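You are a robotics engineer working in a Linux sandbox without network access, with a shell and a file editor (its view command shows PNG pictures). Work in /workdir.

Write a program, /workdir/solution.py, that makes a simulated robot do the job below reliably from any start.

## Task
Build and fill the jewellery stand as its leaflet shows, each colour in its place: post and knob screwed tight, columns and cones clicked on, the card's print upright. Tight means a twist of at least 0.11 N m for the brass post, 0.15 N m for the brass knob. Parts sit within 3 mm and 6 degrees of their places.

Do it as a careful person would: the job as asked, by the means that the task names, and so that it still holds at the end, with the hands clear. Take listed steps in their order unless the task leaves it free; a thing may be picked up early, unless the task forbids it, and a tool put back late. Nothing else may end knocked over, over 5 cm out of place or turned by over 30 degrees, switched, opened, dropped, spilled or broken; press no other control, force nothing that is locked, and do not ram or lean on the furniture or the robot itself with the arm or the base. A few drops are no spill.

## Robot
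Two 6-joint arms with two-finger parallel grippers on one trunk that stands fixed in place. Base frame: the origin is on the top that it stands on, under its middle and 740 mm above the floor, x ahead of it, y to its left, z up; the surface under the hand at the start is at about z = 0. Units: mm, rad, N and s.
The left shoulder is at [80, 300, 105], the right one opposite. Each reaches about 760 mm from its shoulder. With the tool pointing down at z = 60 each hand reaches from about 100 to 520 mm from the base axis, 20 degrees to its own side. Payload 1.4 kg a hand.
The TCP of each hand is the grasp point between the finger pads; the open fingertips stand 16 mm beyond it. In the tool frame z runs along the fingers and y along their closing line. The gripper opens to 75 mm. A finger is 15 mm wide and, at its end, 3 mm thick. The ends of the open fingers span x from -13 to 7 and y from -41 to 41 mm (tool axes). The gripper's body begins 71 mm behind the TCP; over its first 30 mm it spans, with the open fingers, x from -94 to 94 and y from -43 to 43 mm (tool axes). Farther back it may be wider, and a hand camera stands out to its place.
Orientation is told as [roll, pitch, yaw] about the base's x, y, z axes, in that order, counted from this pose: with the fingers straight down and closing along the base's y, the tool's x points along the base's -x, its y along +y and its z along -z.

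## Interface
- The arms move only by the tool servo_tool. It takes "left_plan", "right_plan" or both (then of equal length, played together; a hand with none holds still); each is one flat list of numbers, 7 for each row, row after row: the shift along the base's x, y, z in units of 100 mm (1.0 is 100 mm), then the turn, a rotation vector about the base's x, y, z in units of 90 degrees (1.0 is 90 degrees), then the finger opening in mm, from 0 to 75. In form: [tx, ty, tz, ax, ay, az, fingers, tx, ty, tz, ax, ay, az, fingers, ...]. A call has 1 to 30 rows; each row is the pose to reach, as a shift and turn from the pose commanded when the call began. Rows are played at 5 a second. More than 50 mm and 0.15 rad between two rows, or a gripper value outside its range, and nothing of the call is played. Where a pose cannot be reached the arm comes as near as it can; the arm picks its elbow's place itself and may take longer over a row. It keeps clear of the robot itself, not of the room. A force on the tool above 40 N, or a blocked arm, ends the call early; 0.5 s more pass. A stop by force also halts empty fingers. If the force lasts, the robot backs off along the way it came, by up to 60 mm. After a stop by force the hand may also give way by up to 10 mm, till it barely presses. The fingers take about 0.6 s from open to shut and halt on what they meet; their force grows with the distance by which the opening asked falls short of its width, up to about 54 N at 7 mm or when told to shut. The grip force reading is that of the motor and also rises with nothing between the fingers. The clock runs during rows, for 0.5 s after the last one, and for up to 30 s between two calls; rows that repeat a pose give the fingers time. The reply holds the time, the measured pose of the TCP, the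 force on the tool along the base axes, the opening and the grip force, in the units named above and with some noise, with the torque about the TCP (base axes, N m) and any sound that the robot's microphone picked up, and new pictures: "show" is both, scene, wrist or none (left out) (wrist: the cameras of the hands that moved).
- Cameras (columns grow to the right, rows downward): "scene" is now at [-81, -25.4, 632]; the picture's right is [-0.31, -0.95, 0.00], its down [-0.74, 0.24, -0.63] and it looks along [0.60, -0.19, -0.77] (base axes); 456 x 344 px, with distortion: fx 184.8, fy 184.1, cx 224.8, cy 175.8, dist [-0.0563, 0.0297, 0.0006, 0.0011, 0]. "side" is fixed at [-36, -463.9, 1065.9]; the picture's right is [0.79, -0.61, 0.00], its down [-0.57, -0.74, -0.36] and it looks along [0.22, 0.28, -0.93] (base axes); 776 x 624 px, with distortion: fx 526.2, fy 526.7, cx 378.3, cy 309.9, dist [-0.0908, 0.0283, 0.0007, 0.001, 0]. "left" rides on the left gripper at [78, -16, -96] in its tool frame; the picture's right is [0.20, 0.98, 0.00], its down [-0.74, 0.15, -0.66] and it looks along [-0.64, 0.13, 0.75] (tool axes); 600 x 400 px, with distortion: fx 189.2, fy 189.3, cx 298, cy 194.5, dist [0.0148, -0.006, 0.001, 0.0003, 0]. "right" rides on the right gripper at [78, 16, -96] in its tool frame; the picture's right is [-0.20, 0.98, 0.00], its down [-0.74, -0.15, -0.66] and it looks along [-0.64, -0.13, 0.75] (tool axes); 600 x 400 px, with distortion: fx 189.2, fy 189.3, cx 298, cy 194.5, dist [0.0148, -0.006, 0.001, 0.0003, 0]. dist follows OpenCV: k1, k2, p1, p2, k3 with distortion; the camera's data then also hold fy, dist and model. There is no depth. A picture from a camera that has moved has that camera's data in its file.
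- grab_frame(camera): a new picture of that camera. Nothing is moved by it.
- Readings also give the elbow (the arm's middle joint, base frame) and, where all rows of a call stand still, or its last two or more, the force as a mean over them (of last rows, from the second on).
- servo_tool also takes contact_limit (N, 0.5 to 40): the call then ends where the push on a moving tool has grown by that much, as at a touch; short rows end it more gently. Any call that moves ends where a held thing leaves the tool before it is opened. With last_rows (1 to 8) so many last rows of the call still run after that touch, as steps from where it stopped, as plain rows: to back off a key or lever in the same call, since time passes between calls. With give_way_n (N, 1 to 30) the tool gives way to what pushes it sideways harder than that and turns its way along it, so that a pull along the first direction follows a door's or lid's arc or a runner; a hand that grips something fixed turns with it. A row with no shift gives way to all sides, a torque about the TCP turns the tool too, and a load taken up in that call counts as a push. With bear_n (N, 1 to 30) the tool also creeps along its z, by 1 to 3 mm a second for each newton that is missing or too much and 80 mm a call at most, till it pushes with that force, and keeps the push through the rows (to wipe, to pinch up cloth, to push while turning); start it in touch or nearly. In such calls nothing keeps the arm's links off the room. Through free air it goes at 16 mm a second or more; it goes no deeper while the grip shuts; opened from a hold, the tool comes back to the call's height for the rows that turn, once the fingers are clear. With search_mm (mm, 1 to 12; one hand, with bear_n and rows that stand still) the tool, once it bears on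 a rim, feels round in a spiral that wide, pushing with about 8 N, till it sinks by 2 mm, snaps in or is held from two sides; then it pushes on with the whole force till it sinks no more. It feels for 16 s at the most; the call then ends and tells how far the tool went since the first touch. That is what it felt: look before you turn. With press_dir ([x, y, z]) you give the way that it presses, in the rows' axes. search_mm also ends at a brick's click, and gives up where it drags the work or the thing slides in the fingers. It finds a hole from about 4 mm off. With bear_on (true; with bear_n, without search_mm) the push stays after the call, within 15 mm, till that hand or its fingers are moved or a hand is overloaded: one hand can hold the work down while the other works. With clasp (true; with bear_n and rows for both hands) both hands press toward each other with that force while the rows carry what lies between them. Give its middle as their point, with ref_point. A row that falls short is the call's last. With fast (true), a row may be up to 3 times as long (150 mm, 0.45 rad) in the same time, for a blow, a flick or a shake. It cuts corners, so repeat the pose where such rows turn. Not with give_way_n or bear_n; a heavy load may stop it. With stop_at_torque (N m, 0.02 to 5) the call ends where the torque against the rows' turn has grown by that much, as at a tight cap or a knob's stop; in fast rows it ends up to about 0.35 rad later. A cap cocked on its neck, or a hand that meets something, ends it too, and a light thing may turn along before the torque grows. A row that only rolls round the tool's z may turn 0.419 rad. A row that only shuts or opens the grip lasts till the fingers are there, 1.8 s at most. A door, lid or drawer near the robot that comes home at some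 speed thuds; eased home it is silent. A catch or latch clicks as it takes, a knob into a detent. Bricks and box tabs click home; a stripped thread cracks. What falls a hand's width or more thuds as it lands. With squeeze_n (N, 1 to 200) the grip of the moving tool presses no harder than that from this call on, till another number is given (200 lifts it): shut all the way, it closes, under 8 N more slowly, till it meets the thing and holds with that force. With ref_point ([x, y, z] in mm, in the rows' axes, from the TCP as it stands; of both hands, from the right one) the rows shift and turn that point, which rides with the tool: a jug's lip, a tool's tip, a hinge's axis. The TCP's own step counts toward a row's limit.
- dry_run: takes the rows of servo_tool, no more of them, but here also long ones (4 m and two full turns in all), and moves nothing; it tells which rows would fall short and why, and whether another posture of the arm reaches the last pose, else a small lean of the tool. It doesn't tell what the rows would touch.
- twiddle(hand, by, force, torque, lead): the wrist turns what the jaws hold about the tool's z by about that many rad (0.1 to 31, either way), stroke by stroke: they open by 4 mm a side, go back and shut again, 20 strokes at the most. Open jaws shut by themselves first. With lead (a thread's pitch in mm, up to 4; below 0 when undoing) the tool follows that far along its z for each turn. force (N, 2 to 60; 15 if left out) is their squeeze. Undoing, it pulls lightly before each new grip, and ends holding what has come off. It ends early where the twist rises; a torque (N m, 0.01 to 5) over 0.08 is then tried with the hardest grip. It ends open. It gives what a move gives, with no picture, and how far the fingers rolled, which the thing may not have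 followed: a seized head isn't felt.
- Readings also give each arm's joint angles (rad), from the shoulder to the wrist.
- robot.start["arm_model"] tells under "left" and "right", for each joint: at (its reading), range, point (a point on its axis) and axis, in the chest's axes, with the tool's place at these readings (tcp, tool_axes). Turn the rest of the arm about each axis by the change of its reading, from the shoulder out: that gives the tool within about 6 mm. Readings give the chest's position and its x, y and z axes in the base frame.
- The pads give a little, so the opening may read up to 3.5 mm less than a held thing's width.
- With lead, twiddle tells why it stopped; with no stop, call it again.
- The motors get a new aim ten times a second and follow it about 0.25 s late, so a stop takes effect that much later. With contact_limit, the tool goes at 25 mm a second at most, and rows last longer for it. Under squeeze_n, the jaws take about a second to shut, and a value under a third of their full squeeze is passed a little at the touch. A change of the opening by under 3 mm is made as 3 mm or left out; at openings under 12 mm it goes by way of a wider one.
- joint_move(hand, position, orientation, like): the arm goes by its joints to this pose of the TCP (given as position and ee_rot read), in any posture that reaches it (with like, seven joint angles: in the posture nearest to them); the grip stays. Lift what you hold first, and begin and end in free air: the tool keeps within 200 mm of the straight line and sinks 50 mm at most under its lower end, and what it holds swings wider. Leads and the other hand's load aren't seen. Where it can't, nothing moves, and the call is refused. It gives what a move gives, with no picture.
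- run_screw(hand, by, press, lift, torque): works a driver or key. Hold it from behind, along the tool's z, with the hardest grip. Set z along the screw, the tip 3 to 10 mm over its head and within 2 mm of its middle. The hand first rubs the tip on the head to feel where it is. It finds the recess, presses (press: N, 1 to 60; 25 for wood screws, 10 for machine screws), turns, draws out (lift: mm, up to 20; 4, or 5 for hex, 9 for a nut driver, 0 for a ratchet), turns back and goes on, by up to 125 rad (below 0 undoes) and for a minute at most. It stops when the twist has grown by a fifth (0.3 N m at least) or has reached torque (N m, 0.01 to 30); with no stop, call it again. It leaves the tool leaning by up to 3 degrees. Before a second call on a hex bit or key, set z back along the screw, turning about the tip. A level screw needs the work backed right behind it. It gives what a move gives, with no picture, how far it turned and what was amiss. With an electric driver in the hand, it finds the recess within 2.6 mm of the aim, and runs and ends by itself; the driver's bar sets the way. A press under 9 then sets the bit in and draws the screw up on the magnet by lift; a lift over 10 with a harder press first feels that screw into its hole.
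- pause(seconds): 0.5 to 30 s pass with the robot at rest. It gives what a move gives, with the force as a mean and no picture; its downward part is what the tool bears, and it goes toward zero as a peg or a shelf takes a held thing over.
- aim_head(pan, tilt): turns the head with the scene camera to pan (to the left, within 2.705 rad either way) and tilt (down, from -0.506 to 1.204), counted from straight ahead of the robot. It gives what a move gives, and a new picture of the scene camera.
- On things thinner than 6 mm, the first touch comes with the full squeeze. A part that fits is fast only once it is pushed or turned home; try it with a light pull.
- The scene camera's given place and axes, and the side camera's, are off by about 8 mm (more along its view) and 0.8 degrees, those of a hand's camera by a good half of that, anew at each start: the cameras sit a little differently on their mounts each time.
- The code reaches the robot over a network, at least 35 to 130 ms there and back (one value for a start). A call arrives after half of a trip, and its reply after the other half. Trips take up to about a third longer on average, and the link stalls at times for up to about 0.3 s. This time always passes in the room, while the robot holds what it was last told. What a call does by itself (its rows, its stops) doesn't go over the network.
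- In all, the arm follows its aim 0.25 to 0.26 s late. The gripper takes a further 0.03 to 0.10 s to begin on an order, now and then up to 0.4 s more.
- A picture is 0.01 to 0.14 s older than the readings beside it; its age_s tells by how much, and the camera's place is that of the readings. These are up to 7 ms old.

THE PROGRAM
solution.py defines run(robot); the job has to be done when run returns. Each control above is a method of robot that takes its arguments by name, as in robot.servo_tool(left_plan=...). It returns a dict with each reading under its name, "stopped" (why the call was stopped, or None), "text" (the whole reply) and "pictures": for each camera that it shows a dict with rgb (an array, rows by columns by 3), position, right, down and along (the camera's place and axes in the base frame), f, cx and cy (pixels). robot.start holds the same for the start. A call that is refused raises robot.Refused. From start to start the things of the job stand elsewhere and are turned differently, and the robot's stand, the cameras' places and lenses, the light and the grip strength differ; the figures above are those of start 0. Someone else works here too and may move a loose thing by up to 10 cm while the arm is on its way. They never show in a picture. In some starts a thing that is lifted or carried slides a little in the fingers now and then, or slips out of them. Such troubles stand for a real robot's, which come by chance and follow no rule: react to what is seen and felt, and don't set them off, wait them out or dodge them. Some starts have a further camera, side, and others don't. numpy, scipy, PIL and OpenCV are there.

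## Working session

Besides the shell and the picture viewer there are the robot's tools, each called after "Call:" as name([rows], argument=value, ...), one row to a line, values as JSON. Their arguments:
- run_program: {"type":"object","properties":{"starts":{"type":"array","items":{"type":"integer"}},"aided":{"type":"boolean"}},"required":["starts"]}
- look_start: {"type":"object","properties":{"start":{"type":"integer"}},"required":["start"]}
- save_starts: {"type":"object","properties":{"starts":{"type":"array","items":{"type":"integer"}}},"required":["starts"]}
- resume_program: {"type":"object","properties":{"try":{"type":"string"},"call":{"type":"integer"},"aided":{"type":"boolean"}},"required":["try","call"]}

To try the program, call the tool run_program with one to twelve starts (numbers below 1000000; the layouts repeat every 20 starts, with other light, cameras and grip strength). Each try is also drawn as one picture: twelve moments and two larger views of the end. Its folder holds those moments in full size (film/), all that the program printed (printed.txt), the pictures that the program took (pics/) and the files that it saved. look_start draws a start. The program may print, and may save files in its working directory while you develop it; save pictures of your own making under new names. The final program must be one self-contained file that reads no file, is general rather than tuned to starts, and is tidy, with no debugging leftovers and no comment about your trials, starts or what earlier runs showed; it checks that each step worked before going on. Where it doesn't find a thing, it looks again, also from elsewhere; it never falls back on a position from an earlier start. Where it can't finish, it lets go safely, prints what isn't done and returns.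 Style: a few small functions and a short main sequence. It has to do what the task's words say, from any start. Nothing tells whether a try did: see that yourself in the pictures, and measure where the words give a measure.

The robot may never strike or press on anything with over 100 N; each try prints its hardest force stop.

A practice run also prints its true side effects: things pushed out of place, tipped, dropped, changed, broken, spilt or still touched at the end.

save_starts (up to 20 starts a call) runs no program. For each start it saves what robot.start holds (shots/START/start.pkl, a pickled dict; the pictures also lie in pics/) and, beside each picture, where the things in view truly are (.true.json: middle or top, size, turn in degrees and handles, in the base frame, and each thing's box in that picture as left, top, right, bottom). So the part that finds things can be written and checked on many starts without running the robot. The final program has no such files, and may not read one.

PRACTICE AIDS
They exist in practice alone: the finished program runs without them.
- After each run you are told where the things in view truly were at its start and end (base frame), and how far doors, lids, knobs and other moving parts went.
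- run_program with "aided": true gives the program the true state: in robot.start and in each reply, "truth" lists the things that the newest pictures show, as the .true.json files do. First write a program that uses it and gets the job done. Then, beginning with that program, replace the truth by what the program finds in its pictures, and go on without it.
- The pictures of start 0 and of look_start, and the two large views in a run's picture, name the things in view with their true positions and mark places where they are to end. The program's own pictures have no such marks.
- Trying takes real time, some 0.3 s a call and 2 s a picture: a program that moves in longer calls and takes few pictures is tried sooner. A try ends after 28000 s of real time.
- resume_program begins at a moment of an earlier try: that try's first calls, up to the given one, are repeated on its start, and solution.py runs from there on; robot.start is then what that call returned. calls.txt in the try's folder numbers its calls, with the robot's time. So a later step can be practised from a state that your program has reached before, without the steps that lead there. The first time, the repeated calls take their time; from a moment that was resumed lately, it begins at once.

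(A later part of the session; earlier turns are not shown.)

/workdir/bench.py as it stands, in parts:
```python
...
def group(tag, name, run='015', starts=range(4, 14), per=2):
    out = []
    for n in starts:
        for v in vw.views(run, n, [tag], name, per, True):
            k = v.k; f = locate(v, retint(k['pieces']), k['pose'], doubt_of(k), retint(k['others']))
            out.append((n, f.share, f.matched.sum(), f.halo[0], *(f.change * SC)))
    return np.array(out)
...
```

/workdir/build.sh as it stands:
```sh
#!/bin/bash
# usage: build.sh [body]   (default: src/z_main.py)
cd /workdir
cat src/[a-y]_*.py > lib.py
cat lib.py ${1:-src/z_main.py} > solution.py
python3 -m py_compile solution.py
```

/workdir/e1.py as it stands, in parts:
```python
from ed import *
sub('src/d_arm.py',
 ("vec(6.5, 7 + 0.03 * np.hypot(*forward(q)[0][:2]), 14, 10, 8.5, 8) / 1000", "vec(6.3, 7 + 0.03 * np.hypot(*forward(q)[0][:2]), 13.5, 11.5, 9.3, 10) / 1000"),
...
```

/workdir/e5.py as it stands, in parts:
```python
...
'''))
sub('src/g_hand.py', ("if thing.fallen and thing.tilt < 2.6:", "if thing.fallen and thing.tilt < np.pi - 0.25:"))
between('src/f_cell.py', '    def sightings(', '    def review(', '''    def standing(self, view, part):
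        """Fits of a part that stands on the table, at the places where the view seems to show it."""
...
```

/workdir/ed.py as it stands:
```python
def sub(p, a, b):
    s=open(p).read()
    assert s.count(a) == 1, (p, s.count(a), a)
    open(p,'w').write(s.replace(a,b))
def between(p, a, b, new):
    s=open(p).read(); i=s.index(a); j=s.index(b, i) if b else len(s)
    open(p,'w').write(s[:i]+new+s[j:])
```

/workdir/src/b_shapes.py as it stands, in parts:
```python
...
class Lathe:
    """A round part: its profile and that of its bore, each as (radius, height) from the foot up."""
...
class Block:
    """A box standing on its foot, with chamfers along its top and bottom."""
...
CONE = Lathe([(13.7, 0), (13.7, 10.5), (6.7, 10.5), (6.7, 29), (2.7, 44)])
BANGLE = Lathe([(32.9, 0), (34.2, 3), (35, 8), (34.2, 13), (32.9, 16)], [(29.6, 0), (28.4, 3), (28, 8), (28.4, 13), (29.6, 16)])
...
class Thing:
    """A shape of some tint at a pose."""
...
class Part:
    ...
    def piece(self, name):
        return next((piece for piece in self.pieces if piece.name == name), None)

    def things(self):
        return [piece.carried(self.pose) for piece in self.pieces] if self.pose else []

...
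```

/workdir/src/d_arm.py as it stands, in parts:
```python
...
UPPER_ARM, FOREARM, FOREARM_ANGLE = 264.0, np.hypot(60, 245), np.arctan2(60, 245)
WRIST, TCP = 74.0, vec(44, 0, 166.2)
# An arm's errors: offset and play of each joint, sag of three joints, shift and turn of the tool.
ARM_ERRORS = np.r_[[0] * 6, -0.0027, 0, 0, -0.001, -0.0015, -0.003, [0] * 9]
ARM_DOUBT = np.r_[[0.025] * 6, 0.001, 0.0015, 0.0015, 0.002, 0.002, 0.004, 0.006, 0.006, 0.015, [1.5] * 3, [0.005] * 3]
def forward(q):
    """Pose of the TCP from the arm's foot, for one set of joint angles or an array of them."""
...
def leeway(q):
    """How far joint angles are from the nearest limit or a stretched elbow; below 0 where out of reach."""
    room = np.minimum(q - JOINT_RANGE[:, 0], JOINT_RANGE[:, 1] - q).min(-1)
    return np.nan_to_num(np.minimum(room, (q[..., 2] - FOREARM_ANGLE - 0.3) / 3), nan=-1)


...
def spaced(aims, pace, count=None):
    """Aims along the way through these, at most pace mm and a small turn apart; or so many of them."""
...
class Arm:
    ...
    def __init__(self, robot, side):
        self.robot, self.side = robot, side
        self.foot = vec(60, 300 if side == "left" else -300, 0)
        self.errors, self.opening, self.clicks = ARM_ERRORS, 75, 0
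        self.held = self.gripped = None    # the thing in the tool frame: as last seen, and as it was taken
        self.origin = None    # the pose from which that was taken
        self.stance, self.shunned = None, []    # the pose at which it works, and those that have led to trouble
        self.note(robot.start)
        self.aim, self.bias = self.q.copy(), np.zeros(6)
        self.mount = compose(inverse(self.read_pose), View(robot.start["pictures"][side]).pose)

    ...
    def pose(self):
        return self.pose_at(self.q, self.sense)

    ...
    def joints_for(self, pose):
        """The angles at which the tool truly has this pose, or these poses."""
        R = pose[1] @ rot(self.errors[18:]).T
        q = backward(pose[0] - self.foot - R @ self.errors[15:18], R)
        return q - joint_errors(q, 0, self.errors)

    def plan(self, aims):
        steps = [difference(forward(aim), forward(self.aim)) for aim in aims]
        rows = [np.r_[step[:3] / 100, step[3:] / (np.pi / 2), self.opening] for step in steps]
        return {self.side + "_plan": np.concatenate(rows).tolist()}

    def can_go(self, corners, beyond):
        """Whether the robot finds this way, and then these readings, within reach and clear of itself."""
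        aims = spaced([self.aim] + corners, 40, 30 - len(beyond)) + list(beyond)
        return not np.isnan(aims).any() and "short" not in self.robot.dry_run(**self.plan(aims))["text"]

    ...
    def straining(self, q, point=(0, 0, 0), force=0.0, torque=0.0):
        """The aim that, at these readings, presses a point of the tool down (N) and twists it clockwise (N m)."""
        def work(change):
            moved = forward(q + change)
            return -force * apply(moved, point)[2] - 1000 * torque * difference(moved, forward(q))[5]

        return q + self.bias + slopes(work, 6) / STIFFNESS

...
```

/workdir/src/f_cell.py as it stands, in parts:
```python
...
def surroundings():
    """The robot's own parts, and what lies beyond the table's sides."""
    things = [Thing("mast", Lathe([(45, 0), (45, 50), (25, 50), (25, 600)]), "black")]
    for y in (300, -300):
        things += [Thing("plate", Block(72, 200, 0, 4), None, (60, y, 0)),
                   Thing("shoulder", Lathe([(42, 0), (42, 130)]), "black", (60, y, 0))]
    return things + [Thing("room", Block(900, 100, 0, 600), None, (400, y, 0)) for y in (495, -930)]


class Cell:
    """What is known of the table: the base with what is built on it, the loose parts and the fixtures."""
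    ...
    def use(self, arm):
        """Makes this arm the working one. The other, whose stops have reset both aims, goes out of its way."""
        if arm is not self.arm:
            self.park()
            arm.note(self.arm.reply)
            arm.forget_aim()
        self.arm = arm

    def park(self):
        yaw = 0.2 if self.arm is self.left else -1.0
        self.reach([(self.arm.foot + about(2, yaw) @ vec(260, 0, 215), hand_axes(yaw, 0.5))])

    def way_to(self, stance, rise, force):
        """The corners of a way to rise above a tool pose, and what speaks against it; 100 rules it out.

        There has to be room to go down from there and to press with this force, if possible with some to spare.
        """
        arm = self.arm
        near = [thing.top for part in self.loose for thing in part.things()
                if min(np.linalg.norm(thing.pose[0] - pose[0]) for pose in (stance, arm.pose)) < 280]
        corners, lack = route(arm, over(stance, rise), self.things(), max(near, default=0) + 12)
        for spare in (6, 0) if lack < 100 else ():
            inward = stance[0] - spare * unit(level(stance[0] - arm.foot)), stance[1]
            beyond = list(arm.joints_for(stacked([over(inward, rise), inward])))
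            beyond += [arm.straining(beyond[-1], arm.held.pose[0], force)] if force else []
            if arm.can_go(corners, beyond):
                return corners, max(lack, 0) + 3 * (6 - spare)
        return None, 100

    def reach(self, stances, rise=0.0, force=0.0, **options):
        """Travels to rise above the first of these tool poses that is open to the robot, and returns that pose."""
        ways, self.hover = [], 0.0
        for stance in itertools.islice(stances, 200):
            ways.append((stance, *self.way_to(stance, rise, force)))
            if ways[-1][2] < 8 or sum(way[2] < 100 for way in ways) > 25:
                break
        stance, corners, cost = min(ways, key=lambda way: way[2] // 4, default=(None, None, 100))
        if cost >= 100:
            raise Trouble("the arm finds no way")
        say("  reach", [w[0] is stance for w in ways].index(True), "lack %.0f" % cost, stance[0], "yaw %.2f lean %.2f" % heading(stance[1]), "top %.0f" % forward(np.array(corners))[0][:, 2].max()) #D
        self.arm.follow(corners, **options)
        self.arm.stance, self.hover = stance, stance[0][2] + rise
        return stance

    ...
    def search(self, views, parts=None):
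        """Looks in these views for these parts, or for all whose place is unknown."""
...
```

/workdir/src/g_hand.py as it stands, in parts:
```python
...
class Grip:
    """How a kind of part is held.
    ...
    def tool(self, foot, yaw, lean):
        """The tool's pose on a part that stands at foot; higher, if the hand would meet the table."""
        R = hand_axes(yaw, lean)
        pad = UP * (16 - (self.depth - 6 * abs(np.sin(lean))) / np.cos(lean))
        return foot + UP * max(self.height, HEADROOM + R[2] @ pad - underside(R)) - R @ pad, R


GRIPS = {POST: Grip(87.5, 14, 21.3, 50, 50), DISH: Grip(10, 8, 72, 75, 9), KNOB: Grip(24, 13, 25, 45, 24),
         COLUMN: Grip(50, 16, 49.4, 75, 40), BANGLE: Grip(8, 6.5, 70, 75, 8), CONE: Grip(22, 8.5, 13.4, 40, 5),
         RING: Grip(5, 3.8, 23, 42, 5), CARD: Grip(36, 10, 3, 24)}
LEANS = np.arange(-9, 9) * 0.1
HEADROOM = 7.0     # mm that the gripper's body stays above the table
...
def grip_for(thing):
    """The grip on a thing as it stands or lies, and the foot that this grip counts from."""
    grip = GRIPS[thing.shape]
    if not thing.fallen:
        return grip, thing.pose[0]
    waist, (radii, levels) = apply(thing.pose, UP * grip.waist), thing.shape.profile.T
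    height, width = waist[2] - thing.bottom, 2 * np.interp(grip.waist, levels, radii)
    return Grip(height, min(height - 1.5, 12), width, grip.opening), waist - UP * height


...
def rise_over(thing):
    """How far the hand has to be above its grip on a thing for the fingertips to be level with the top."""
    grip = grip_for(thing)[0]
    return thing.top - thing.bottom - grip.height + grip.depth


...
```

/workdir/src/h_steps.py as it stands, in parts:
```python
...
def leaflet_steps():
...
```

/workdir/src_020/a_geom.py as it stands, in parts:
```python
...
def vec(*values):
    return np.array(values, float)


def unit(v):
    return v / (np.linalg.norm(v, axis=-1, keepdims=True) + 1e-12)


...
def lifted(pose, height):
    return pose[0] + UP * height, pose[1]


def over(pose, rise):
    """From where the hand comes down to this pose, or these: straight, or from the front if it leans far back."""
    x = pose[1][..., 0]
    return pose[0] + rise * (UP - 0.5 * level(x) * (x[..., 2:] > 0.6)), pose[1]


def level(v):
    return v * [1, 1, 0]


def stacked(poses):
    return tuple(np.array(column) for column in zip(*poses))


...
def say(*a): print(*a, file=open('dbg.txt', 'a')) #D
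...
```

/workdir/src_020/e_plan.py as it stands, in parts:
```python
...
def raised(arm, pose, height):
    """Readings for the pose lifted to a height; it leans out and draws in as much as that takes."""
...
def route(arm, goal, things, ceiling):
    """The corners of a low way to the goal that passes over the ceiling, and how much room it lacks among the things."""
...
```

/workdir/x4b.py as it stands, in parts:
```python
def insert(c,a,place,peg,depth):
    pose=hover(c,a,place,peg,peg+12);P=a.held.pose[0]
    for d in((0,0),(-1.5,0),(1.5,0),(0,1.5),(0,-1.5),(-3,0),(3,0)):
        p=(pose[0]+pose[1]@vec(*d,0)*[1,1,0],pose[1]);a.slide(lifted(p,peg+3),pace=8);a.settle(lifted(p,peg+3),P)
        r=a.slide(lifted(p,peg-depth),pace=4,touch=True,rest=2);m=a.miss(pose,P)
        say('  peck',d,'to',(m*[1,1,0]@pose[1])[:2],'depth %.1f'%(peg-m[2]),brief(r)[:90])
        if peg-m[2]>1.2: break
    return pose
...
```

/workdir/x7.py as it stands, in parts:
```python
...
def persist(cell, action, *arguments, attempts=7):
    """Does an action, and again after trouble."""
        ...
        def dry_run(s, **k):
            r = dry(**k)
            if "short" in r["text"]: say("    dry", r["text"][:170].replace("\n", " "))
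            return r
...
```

```bash
cd /workdir; cat > x11.py <<'EOF'
import os, traceback, re
def probe(cell, arm, thing, opening, dz, leans, turns):
    grip = GRIPS[thing.shape]; arm.opening = opening
    az = np.arctan2(*(thing.pose[0] - arm.foot)[1::-1])
    say(thing.name, arm.side, thing.pose[0], "az %.2f" % az, "opening", opening, "dz", dz, turns)
    for lean in leans:
        row = ""
        for turn in turns:
            st = lifted(grip.tool(thing.pose[0], az + turn, lean), dz)
            up = over(st, rise_over(thing) + 10)
            Q = [raised(arm, arm.pose, 200), raised(arm, up, 200), arm.joints_for(up), arm.joints_for(st)]
            if np.isnan(Q).any() or leeway(np.array(Q[2:])).min() < 0: row += "  -  "; continue
            aims = spaced([arm.aim] + Q[:3], 40, 26) + spaced(Q[2:], 40, 4)
            t = cell.robot.dry_run(**arm.plan(aims))["text"]
            r = re.search(r"row ([\d, ]+)", t) if "short" in t else None
            r = [int(x) for x in re.findall(r"\d+", r.group(1))] if r else None
            row += "%2d-%2d" % (r[0], r[-1]) if r else "  ok "
            row += " "
        say("%.1f" % lean, row)
def run(robot):
    cell = Cell(robot)
    try:
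        persist(cell, Cell.survey, attempts=2); cell.use(cell.right); cell.park()
        near = min((p for p in cell.loose if p.piece("cone")), key=lambda p: np.linalg.norm(p.pose[0] - cell.right.foot)).things()[0]
        say("PROBE", forward(cell.right.joints_for(GRIPS[CONE].tool(near.pose[0], -1, -.5)))[0] + cell.right.foot, GRIPS[CONE].tool(near.pose[0], -1, -.5)[0])
        T = np.arange(-1.6, 1.7, .4)
        for opening, dz in ((40, 0), (24, 0), (40, 8)):
            probe(cell, cell.right, near, opening, dz, np.arange(-.9, .3, .2), T)
        for p in ((81, -186, 0), (60, -160, 0), (40, -130, 0), (100, -440, 0)):
            probe(cell, cell.right, Thing("bangle", BANGLE, "red", p), 75, 0, np.arange(-.6, .5, .2), T)
        cell.use(cell.left)
        probe(cell, cell.left, Thing("bangle", BANGLE, "red", (81, -186, 0)), 75, 0, np.arange(0, .7, .2), T)
    except Exception: say("CRASH", traceback.format_exc()[-900:])
EOF
cat src/z_main.py x11.py > x7.py; ./build.sh x7.py
```

```text
(no output)
```

Call:
run_program(starts=[30], aided=true)

```text
start 30: the program ran to its end; ended at 114 s after 427 calls; force stops 0; side effects: none; picture: runs/022_start30/film.png
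truly, at the start (base frame, mm): marble base middle [296.0, -236.0, 19.0], turned -86.0 degrees; red bangle middle [450.0, -35.0, 8.0], turned -176.0 degrees; yellow bangle middle [129.0, -128.0, 8.0], turned -171.0 degrees; green bangle middle [339.0, 106.0, 8.0], turned -171.0 degrees; blue bangle middle [180.0, 87.0, 8.0], turned 157.0 degrees; white bangle middle [505.0, 83.0, 8.0], turned 178.0 degrees; purple bangle middle [287.0, -26.0, 8.0], turned -173.0 degrees; gold ring middle [388.0, 232.0, 5.0], turned 176.0 degrees; pink ring middle [422.0, 92.0, 5.0], turned 157.0 degrees; teal ring middle [182.0, 193.0, 5.0], turned -169.0 degrees; trinket dish middle [215.0, -522.0, 8.0], turned -175.0 degrees; price card middle [208.0, -640.0, 31.0], turned -80.0 degrees; bangle column middle [439.0, -426.0, 41.0], turned -88.0 degrees; bangle column middle [491.0, -517.0, 41.0], turned -80.0 degrees; ring cone middle [116.0, -368.0, 22.0], turned -126.0 degrees; ring cone middle [291.0, -456.0, 22.0], turned -81.0 degrees
truly, at the end (base frame, mm): marble base middle [296.0, -236.0, 19.0], turned -86.0 degrees; red bangle middle [450.0, -35.0, 8.0], turned -176.0 degrees; yellow bangle middle [129.0, -128.0, 8.0], turned -171.0 degrees; green bangle middle [339.0, 106.0, 8.0], turned -171.0 degrees; blue bangle middle [180.0, 87.0, 8.0], turned 157.0 degrees; white bangle middle [505.0, 83.0, 8.0], turned 178.0 degrees; purple bangle middle [287.0, -26.0, 8.0], turned -173.0 degrees; gold ring middle [388.0, 232.0, 5.0], turned 176.0 degrees; pink ring middle [422.0, 92.0, 5.0], turned 157.0 degrees; teal ring middle [182.0, 193.0, 5.0], turned -169.0 degrees; trinket dish middle [215.0, -522.0, 8.0], turned -175.0 degrees; price card middle [208.0, -640.0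, 31.0], turned -80.0 degrees; bangle column middle [439.0, -426.0, 41.0], turned -88.0 degrees; bangle column middle [491.0, -517.0, 41.0], turned -80.0 degrees; ring cone middle [116.0, -368.0, 22.0], turned -126.0 degrees; ring cone middle [291.0, -456.0, 22.0], turned -81.0 degrees
```

```bash
cd /workdir; sed -n '/^PROBE/,$p' runs/022_start30/dbg.txt | cut -c1-140
```

```text
PROBE [ 125.1 -363.9   37.9] [ 131.1 -371.6   30.7]
cone right [ 128.6 -367.7    0.3] az -0.78 opening 40 dz 0 [-1.6 -1.2 -0.8 -0.4 -0.   0.4  0.8  1.2  1.6]
-0.9 26-30   -    -    -    -    -    -    -  26-30 
-0.7 26-30 27-30 27-30 27-30 28-30   ok    ok    ok  26-30 
-0.5 25-30 25-30 26-30 27-30 27-30 29-30 26-30 26-30 25-30 
-0.3 25-30 25-30 26-30 27-30 26-30 26-30 26-30 25-30 25-30 
-0.1 25-30 25-30 25-30 27-30 24-30 25-30 26-30 25-30 25-30 
0.1 25-30 24-30 25-30 26-30 22-30 24-30 25-30 25-30 25-30 
cone right [ 128.6 -367.7    0.3] az -0.78 opening 24 dz 0 [-1.6 -1.2 -0.8 -0.4 -0.   0.4  0.8  1.2  1.6]
-0.9 26-30   -    -    -    -    -    -    -  26-30 
-0.7 26-30 27-30 27-30 27-30 28-30   ok    ok    ok  26-30 
-0.5 25-30 25-30 26-30 27-30 27-30 29-30 26-30 26-30 25-30 
-0.3 25-30 25-30 26-30 27-30 26-30 26-30 26-30 25-30 25-30 
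-0.1 25-30 25-30 25-30 27-30 24-30 25-30 26-30 25-30 25-30 
0.1 25-30 24-30 25-30 26-30 22-30 24-30 25-30 25-30 25-30 
cone right [ 128.6 -367.7    0.3] az -0.78 opening 40 dz 8 [-1.6 -1.2 -0.8 -0.4 -0.   0.4  0.8  1.2  1.6]
-0.9   -    -    -    -    -    -    -    -    -  
-0.7 26-30 26-30 28-30   -    -    -    ok    ok  26-30 
-0.5 25-30 25-30 26-30 28-30 28-30 30-30 26-30 26-30 25-30 
-0.3 25-30 25-30 26-30 28-30 26-30 26-30 26-30 26-30 25-30 
-0.1 25-30 25-30 25-30 27-30 24-30 25-30 26-30 25-30 25-30 
0.1 25-30 24-30 25-30 27-30 23-30 25-30 25-30 25-30 25-30 
bangle right [  81. -186.    0.] az 1.39 opening 75 dz 0 [-1.6 -1.2 -0.8 -0.4 -0.   0.4  0.8  1.2  1.6]
-0.6 24-30 25-30 25-30   ok  26-30 25-30 22-30 21-30 20-30 
-0.4 25-30 25-30 25-30   ok  26-30 26-30 25-30 21-30 20-30 
-0.2 25-30 25-30 25-30   ok  26-30 26-30 26-30 21-30 19-30 
0.0 25-30 25-30 25-30 29-30 25-30 26-30 25-30 21-30 19-30 
0.2 25-30 25-30 25-30 26-30 25-30 25-30 24-30 21-30 19-30 
0.4 25-30 25-30 25-30 26-30 24-30 25-30 23-30 21-30 19-30 
bangle right [  60. -160.    0.] az 1.57 opening 75 dz 0 [-1.6 -1.2 -0.8 -0.4 -0.   0.4  0.8  1.2  1.6]
-0.6 25-30 25-30 26-30   ok  25-30 23-30 22-30 20-30 19-30 
-0.4 25-30 25-30 26-30   ok  30-30 25-30 22-30 20-30 19-30 
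-0.2 25-30 25-30 26-30   ok  29-30 27-30 22-30 20-30 19-30 
0.0 25-30 25-30 26-30   ok  26-30 26-30 22-30 20-30 19-30 
0.2 25-30 25-30 26-30 28-30 25-30 26-30 22-30 20-30 18-30 
0.4 25-30 25-30 26-30 26-30 25-30 25-30 22-30 20-30 18-30 
bangle right [  40. -130.    0.] az 1.69 opening 75 dz 0 [-1.6 -1.2 -0.8 -0.4 -0.   0.4  0.8  1.2  1.6]
-0.6 28-30   ok  29-29 24-30 23-30 22-30 21-30 20-20 19-30 
-0.4 28-30   ok    ok  25-30 24-30 23-30 21-30 20-20 19-30 
-0.2 27-30 30-30   ok  26-30 28-30 25-30 22-30 20-20 18-30 
0.0 27-30 27-30   ok    ok    ok  26-30 21-30 20-30 18-30 
0.2 27-30 26-30   ok    ok  26-30 26-30 21-21 20-30 18-30 
0.4 27-30 26-30 28-30   ok  25-30 26-30 21-30 19-30 18-30 
bangle right [ 100. -440.    0.] az -1.29 opening 75 dz 0 [-1.6 -1.2 -0.8 -0.4 -0.   0.4  0.8  1.2  1.6]
-0.6 25-30 26-30 26-30   ok    ok    ok    ok  26-30 26-30 
-0.4 26-30 26-30 26-30   ok    ok    ok    ok  26-30 26-30 
-0.2 26-30 26-30 26-30   ok    ok    ok    ok  26-30 26-30 
0.0 26-30 25-30 26-30   ok  25-30 25-30   ok  26-30 25-30 
0.2 26-30 25-30 25-30 28-30 23-30 23-30   ok  26-30 25-30 
0.4 26-30 25-30 25-30 26-30 20-30 21-30 28-30 26-30 26-30 
  reach 0 lack 0 [ 200.5 -518.8  215. ] yaw -1.00 lean 0.50 top 210
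bangle left [  81. -186.    0.] az -1.53 opening 75 dz 0 [-1.6 -1.2 -0.8 -0.4 -0.   0.4  0.8  1.2  1.6]
0.0 22-30   -    -    -    -    -    -    -  26-30 
0.2 22-30 22-30 21-30 21-30 20-30 20-30 20-30 20-30 22-30 
0.4 22-30 22-30 22-30 21-30 20-30 20-30 20-30 20-30   -  
0.6   -  22-30 26-30 21-30 22-30 20-30 19-30 20-30   -  
```

```bash
cd /workdir; cat > p1.py <<'EOF'
from ed import *
between('src/f_cell.py', "        corners, lack = route(arm, over(stance, rise), self.things(), max(near, default=0) + 12)", "    def reach(self", '''        for ceiling in (max(near, default=0) + 12, 185):
            corners, lack = route(arm, over(stance, rise), self.things(), ceiling)
            for spare in (6, 0) if lack < 100 else ():
                inward = stance[0] - spare * unit(level(stance[0] - arm.foot)), stance[1]
                beyond = list(arm.joints_for(stacked([over(inward, rise), inward])))
                beyond += [arm.straining(beyond[-1], arm.held.pose[0], force)] if force else []
                if arm.can_go(corners, beyond):
                    return corners, max(lack, 0) + 3 * (6 - spare)
        return None, 100

''')
sub('src/f_cell.py', "itertools.islice(stances, 200)", "itertools.islice(stances, 300)")
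sub('src/d_arm.py', "WRIST, TCP = 74.0, vec(44, 0, 166.2)\n", 'WRIST, TCP = 74.0, vec(44, 0, 166.2)\nFEET = {"left": vec(60, 300, 0), "right": vec(60, -300, 0)}\n')
sub('src/d_arm.py', '''        self.robot, self.side = robot, side
        self.foot = vec(60, 300 if side == "left" else -300, 0)
''', '''        self.robot, self.side, self.foot = robot, side, FEET[side]
''')
sub('src/f_cell.py', '''    for y in (300, -300):
        things += [Thing("plate", Block(72, 200, 0, 4), None, (60, y, 0)),
                   Thing("shoulder", Lathe([(42, 0), (42, 130)]), "black", (60, y, 0))]
''', '''    for foot in FEET.values():
        things += [Thing("plate", Block(72, 200, 0, 4), None, foot), Thing("shoulder", Lathe([(42, 0), (42, 130)]), "black", foot)]
''')
sub('src/g_hand.py', "LEANS = np.arange", "CONE_NECK = Grip(33, 8.5, 13, 40)    # where the hand cannot get lower, close to its own shoulder\nLEANS = np.arange")
sub('src/g_hand.py', '''    if not thing.fallen:
        return grip, thing.pose[0]
''', '''    if not thing.fallen:
        cramped = thing.shape is CONE and np.linalg.norm(thing.pose[0] - FEET["right"]) < 110
        return CONE_NECK if cramped else grip, thing.pose[0]
''')
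EOF
python3 p1.py
cat > x10.py <<'EOF'
import os, traceback
def run(robot):
    cell = Cell(robot); S = {s.piece.name: s for s in leaflet_steps()}
    try:
        persist(cell, Cell.survey, attempts=2)
        cones = [p for p in cell.loose if p.piece("cone")]
        near = min(cones, key=lambda p: np.linalg.norm(p.pose[0] - cell.right.foot))
        knob = next(p for p in cell.loose if p.piece("knob"))
        if np.linalg.norm(knob.pose[0] - near.pose[0]) < 170:
            persist(cell, pick, S["knob"], attempts=2)
            cell.fixtures.append(Thing("x", Lathe([(220, 0), (220, 1)]), None, near.pose[0])); persist(cell, set_aside, attempts=1); cell.fixtures.pop()
        cell.loose.remove(near); cell.loose.insert(0, near)
        persist(cell, fetch, S["cone"], attempts=3)
        say("GOT", "t%.0f" % cell.arm.reply["time"])
        persist(cell, set_aside, attempts=1)
    except Exception: say("CRASH", traceback.format_exc()[-900:])
    say("END", "t%.0f" % cell.arm.reply["time"], "cpu %.0f" % __import__("time").process_time())
EOF
cat src/z_main.py x10.py > x7.py; ./build.sh x7.py
```

```text
(no output)
```

Call:
run_program(starts=[30,50,70,44,54,55], aided=true)

```text
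start 30: the program ran to its end; ended at 262 s after 1047 calls; force stops 0; side effects: none; picture: runs/023_start30/film.png
truly, at the start (base frame, mm): marble base middle [296.0, -236.0, 19.0], turned -86.0 degrees; red bangle middle [450.0, -35.0, 8.0], turned -176.0 degrees; yellow bangle middle [129.0, -128.0, 8.0], turned -171.0 degrees; green bangle middle [339.0, 106.0, 8.0], turned -171.0 degrees; blue bangle middle [180.0, 87.0, 8.0], turned 157.0 degrees; white bangle middle [505.0, 83.0, 8.0], turned 178.0 degrees; purple bangle middle [287.0, -26.0, 8.0], turned -173.0 degrees; gold ring middle [388.0, 232.0, 5.0], turned 176.0 degrees; pink ring middle [422.0, 92.0, 5.0], turned 157.0 degrees; teal ring middle [182.0, 193.0, 5.0], turned -169.0 degrees; trinket dish middle [215.0, -522.0, 8.0], turned -175.0 degrees; price card middle [208.0, -640.0, 31.0], turned -80.0 degrees; bangle column middle [439.0, -426.0, 41.0], turned -88.0 degrees; bangle column middle [491.0, -517.0, 41.0], turned -80.0 degrees; ring cone middle [116.0, -368.0, 22.0], turned -126.0 degrees; ring cone middle [291.0, -456.0, 22.0], turned -81.0 degrees
truly, at the end (base frame, mm): marble base middle [296.0, -236.0, 19.0], turned -86.0 degrees; red bangle middle [450.0, -35.0, 8.0], turned -176.0 degrees; yellow bangle middle [129.0, -128.0, 8.0], turned -171.0 degrees; green bangle middle [339.0, 106.0, 8.0], turned -171.0 degrees; blue bangle middle [180.0, 87.0, 8.0], turned 157.0 degrees; white bangle middle [505.0, 83.0, 8.0], turned 178.0 degrees; purple bangle middle [287.0, -26.0, 8.0], turned -173.0 degrees; gold ring middle [388.0, 232.0, 5.0], turned 176.0 degrees; pink ring middle [422.0, 92.0, 5.0], turned 157.0 degrees; teal ring middle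 [182.0, 193.0, 5.0], turned -169.0 degrees; trinket dish middle [215.0, -522.0, 8.0], turned -175.0 degrees; price card middle [208.0, -640.0, 31.0], turned -80.0 degrees; bangle column middle [439.0, -426.0, 41.0], turned -88.0 degrees; bangle column middle [491.0, -517.0, 41.0], turned -80.0 degrees; ring cone middle [119.0, -589.0, 22.0], turned 70.0 degrees; ring cone middle [291.0, -456.0, 22.0], turned -81.0 degrees

start 50: the program ran to its end; ended at 219 s after 499 calls; force stops 0; side effects: none; picture: runs/023_start50/film.png
truly, at the start (base frame, mm): marble base middle [296.0, -236.0, 19.0], turned -86.0 degrees; red bangle middle [450.0, -35.0, 8.0], turned -176.0 degrees; yellow bangle middle [129.0, -128.0, 8.0], turned -171.0 degrees; green bangle middle [339.0, 106.0, 8.0], turned -171.0 degrees; blue bangle middle [180.0, 87.0, 8.0], turned 157.0 degrees; white bangle middle [505.0, 83.0, 8.0], turned 178.0 degrees; purple bangle middle [287.0, -26.0, 8.0], turned -173.0 degrees; gold ring middle [388.0, 232.0, 5.0], turned 176.0 degrees; pink ring middle [422.0, 92.0, 5.0], turned 157.0 degrees; teal ring middle [182.0, 193.0, 5.0], turned -169.0 degrees; trinket dish middle [215.0, -522.0, 8.0], turned -175.0 degrees; price card middle [208.0, -640.0, 31.0], turned -80.0 degrees; bangle column middle [439.0, -426.0, 41.0], turned -88.0 degrees; bangle column middle [491.0, -517.0, 41.0], turned -80.0 degrees; ring cone middle [116.0, -368.0, 22.0], turned -126.0 degrees; ring cone middle [291.0, -456.0, 22.0], turned -81.0 degrees
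truly, at the end (base frame, mm): marble base middle [296.0, -236.0, 19.0], turned -86.0 degrees; red bangle middle [450.0, -35.0, 8.0], turned -176.0 degrees; yellow bangle middle [129.0, -128.0, 8.0], turned -171.0 degrees; green bangle middle [339.0, 106.0, 8.0], turned -171.0 degrees; blue bangle middle [180.0, 87.0, 8.0], turned 157.0 degrees; white bangle middle [505.0, 83.0, 8.0], turned 178.0 degrees; purple bangle middle [287.0, -26.0, 8.0], turned -173.0 degrees; gold ring middle [388.0, 232.0, 5.0], turned 176.0 degrees; pink ring middle [422.0, 92.0, 5.0], turned 157.0 degrees; teal ring middle [182.0, 193.0, 5.0], turned -169.0 degrees; trinket dish middle [215.0, -522.0, 8.0], turned -175.0 degrees; price card middle [208.0, -640.0, 31.0], turned -80.0 degrees; bangle column middle [439.0, -426.0, 41.0], turned -88.0 degrees; bangle column middle [491.0, -517.0, 41.0], turned -80.0 degrees; ring cone middle [121.0, -585.0, 22.0], turned 69.0 degrees; ring cone middle [291.0, -456.0, 22.0], turned -81.0 degrees

start 70: the program ran to its end; ended at 229 s after 513 calls; force stops 0; side effects: none; picture: runs/023_start70/film.png
truly, at the start (base frame, mm): marble base middle [296.0, -236.0, 19.0], turned -86.0 degrees; red bangle middle [450.0, -35.0, 8.0], turned -176.0 degrees; yellow bangle middle [129.0, -128.0, 8.0], turned -171.0 degrees; green bangle middle [339.0, 106.0, 8.0], turned -171.0 degrees; blue bangle middle [180.0, 87.0, 8.0], turned 157.0 degrees; white bangle middle [505.0, 83.0, 8.0], turned 178.0 degrees; purple bangle middle [287.0, -26.0, 8.0], turned -173.0 degrees; gold ring middle [388.0, 232.0, 5.0], turned 176.0 degrees; pink ring middle [422.0, 92.0, 5.0], turned 157.0 degrees; teal ring middle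 [182.0, 193.0, 5.0], turned -169.0 degrees; trinket dish middle [215.0, -522.0, 8.0], turned -175.0 degrees; price card middle [208.0, -640.0, 31.0], turned -80.0 degrees; bangle column middle [439.0, -426.0, 41.0], turned -88.0 degrees; bangle column middle [491.0, -517.0, 41.0], turned -80.0 degrees; ring cone middle [116.0, -368.0, 22.0], turned -126.0 degrees; ring cone middle [291.0, -456.0, 22.0], turned -81.0 degrees
truly, at the end (base frame, mm): marble base middle [296.0, -236.0, 19.0], turned -86.0 degrees; red bangle middle [450.0, -35.0, 8.0], turned -176.0 degrees; yellow bangle middle [129.0, -128.0, 8.0], turned -171.0 degrees; green bangle middle [339.0, 106.0, 8.0], turned -171.0 degrees; blue bangle middle [180.0, 87.0, 8.0], turned 157.0 degrees; white bangle middle [505.0, 83.0, 8.0], turned 178.0 degrees; purple bangle middle [287.0, -26.0, 8.0], turned -173.0 degrees; gold ring middle [388.0, 232.0, 5.0], turned 176.0 degrees; pink ring middle [422.0, 92.0, 5.0], turned 157.0 degrees; teal ring middle [182.0, 193.0, 5.0], turned -169.0 degrees; trinket dish middle [215.0, -522.0, 8.0], turned -175.0 degrees; price card middle [208.0, -640.0, 31.0], turned -80.0 degrees; bangle column middle [439.0, -426.0, 41.0], turned -88.0 degrees; bangle column middle [491.0, -517.0, 41.0], turned -80.0 degrees; ring cone middle [118.0, -588.0, 22.0], turned 69.0 degrees; ring cone middle [291.0, -456.0, 22.0], turned -81.0 degrees

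start 44: the program ran to its end; ended at 181 s after 564 calls; force stops 0; side effects: none; picture: runs/023_start44/film.png
truly, at the start (base frame, mm): marble base middle [330.0, -241.0, 19.0], turned -80.0 degrees; red bangle middle [486.0, 3.0, 8.0], turned -159.0 degrees; yellow bangle middle [179.0, -26.0, 8.0], turned 177.0 degrees; green bangle middle [350.0, 104.0, 8.0], turned -176.0 degrees; blue bangle middle [252.0, 96.0, 8.0], turned 179.0 degrees; white bangle middle [459.0, 130.0, 8.0], turned 163.0 degrees; purple bangle middle [356.0, -15.0, 8.0], turned 174.0 degrees; gold ring middle [388.0, 233.0, 5.0], turned 164.0 degrees; pink ring middle [328.0, 220.0, 5.0], turned -176.0 degrees; teal ring middle [169.0, 173.0, 5.0], turned -145.0 degrees; trinket dish middle [315.0, -521.0, 8.0], turned 159.0 degrees; price card middle [281.0, -639.0, 31.0], turned -110.0 degrees; bangle column middle [450.0, -445.0, 41.0], turned -90.0 degrees; bangle column middle [431.0, -581.0, 41.0], turned -67.0 degrees; ring cone middle [134.0, -326.0, 22.0], turned -74.0 degrees; ring cone middle [282.0, -435.0, 22.0], turned -91.0 degrees
truly, at the end (base frame, mm): marble base middle [330.0, -241.0, 19.0], turned -80.0 degrees; red bangle middle [486.0, 3.0, 8.0], turned -159.0 degrees; yellow bangle middle [179.0, -26.0, 8.0], turned 177.0 degrees; green bangle middle [350.0, 104.0, 8.0], turned -176.0 degrees; blue bangle middle [252.0, 96.0, 8.0], turned 179.0 degrees; white bangle middle [459.0, 130.0, 8.0], turned 163.0 degrees; purple bangle middle [356.0, -15.0, 8.0], turned 174.0 degrees; gold ring middle [388.0, 233.0, 5.0], turned 164.0 degrees; pink ring middle [328.0, 220.0, 5.0], turned -176.0 degrees; teal ring middle [169.0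, 173.0, 5.0], turned -145.0 degrees; trinket dish middle [315.0, -521.0, 8.0], turned 159.0 degrees; price card middle [281.0, -639.0, 31.0], turned -110.0 degrees; bangle column middle [450.0, -445.0, 41.0], turned -90.0 degrees; bangle column middle [431.0, -581.0, 41.0], turned -67.0 degrees; ring cone middle [215.0, -558.0, 22.0], turned 179.0 degrees; ring cone middle [282.0, -435.0, 22.0], turned -91.0 degrees

start 54: the program ran to its end; ended at 125 s after 71 calls; force stops 0; side effects: none; picture: runs/023_start54/film.png
truly, at the start (base frame, mm): marble base middle [302.0, -236.0, 19.0], turned -88.0 degrees; red bangle middle [464.0, -4.0, 8.0], turned 179.0 degrees; yellow bangle middle [191.0, -17.0, 8.0], turned -159.0 degrees; green bangle middle [352.0, 95.0, 8.0], turned -170.0 degrees; blue bangle middle [132.0, 103.0, 8.0], turned 163.0 degrees; white bangle middle [467.0, 138.0, 8.0], turned 156.0 degrees; purple bangle middle [341.0, -23.0, 8.0], turned 167.0 degrees; gold ring middle [206.0, 130.0, 5.0], turned -160.0 degrees; pink ring middle [326.0, 192.0, 5.0], turned 158.0 degrees; teal ring middle [255.0, 194.0, 5.0], turned 165.0 degrees; trinket dish middle [376.0, -543.0, 8.0], turned 173.0 degrees; price card middle [211.0, -629.0, 31.0], turned -110.0 degrees; bangle column middle [448.0, -422.0, 41.0], turned -66.0 degrees; bangle column middle [476.0, -561.0, 41.0], turned -80.0 degrees; ring cone middle [135.0, -336.0, 22.0], turned -105.0 degrees; ring cone middle [199.0, -425.0, 22.0], turned -99.0 degrees
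truly, at the end (base frame, mm): marble base middle [302.0, -236.0, 19.0], turned -88.0 degrees; red bangle middle [464.0, -4.0, 8.0], turned 179.0 degrees; yellow bangle middle [191.0, -17.0, 8.0], turned -159.0 degrees; green bangle middle [352.0, 95.0, 8.0], turned -170.0 degrees; blue bangle middle [132.0, 103.0, 8.0], turned 163.0 degrees; white bangle middle [467.0, 138.0, 8.0], turned 156.0 degrees; purple bangle middle [341.0, -23.0, 8.0], turned 167.0 degrees; gold ring middle [206.0, 130.0, 5.0], turned -160.0 degrees; pink ring middle [326.0, 192.0, 5.0], turned 158.0 degrees; teal ring middle [255.0, 194.0, 5.0], turned 165.0 degrees; trinket dish middle [376.0, -543.0, 8.0], turned 173.0 degrees; price card middle [211.0, -629.0, 31.0], turned -110.0 degrees; bangle column middle [448.0, -422.0, 41.0], turned -66.0 degrees; bangle column middle [476.0, -561.0, 41.0], turned -80.0 degrees; ring cone middle [135.0, -336.0, 22.0], turned -105.0 degrees; ring cone middle [212.0, -523.0, 22.0], turned -114.0 degrees

start 55: the program ran to its end; ended at 154 s after 180 calls; force stops 0; side effects: none; picture: runs/023_start55/film.png
truly, at the start (base frame, mm): marble base middle [292.0, -240.0, 19.0], turned -81.0 degrees; red bangle middle [444.0, -18.0, 8.0], turned 175.0 degrees; yellow bangle middle [174.0, -16.0, 8.0], turned 173.0 degrees; green bangle middle [351.0, 112.0, 8.0], turned 175.0 degrees; blue bangle middle [118.0, 91.0, 8.0], turned -157.0 degrees; white bangle middle [539.0, 95.0, 8.0], turned 173.0 degrees; purple bangle middle [291.0, -3.0, 8.0], turned 169.0 degrees; gold ring middle [304.0, 195.0, 5.0], turned 172.0 degrees; pink ring middle [498.0, 170.0, 5.0], turned 146.0 degrees; teal ring middle [253.0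, 238.0, 5.0], turned 160.0 degrees; trinket dish middle [316.0, -514.0, 8.0], turned -174.0 degrees; price card middle [229.0, -635.0, 31.0], turned -92.0 degrees; bangle column middle [430.0, -447.0, 41.0], turned -88.0 degrees; bangle column middle [420.0, -585.0, 41.0], turned -113.0 degrees; ring cone middle [139.0, -343.0, 22.0], turned -101.0 degrees; ring cone middle [306.0, -440.0, 22.0], turned -64.0 degrees
truly, at the end (base frame, mm): marble base middle [292.0, -240.0, 19.0], turned -81.0 degrees; red bangle middle [444.0, -18.0, 8.0], turned 175.0 degrees; yellow bangle middle [174.0, -16.0, 8.0], turned 173.0 degrees; green bangle middle [351.0, 112.0, 8.0], turned 175.0 degrees; blue bangle middle [118.0, 91.0, 8.0], turned -157.0 degrees; white bangle middle [539.0, 95.0, 8.0], turned 173.0 degrees; purple bangle middle [291.0, -3.0, 8.0], turned 169.0 degrees; gold ring middle [304.0, 195.0, 5.0], turned 172.0 degrees; pink ring middle [498.0, 170.0, 5.0], turned 146.0 degrees; teal ring middle [253.0, 238.0, 5.0], turned 160.0 degrees; trinket dish middle [316.0, -514.0, 8.0], turned -174.0 degrees; price card middle [229.0, -635.0, 31.0], turned -92.0 degrees; bangle column middle [430.0, -447.0, 41.0], turned -88.0 degrees; bangle column middle [420.0, -585.0, 41.0], turned -113.0 degrees; ring cone middle [226.0, -526.0, 22.0], turned -86.0 degrees; ring cone middle [306.0, -440.0, 22.0], turned -64.0 degrees
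```

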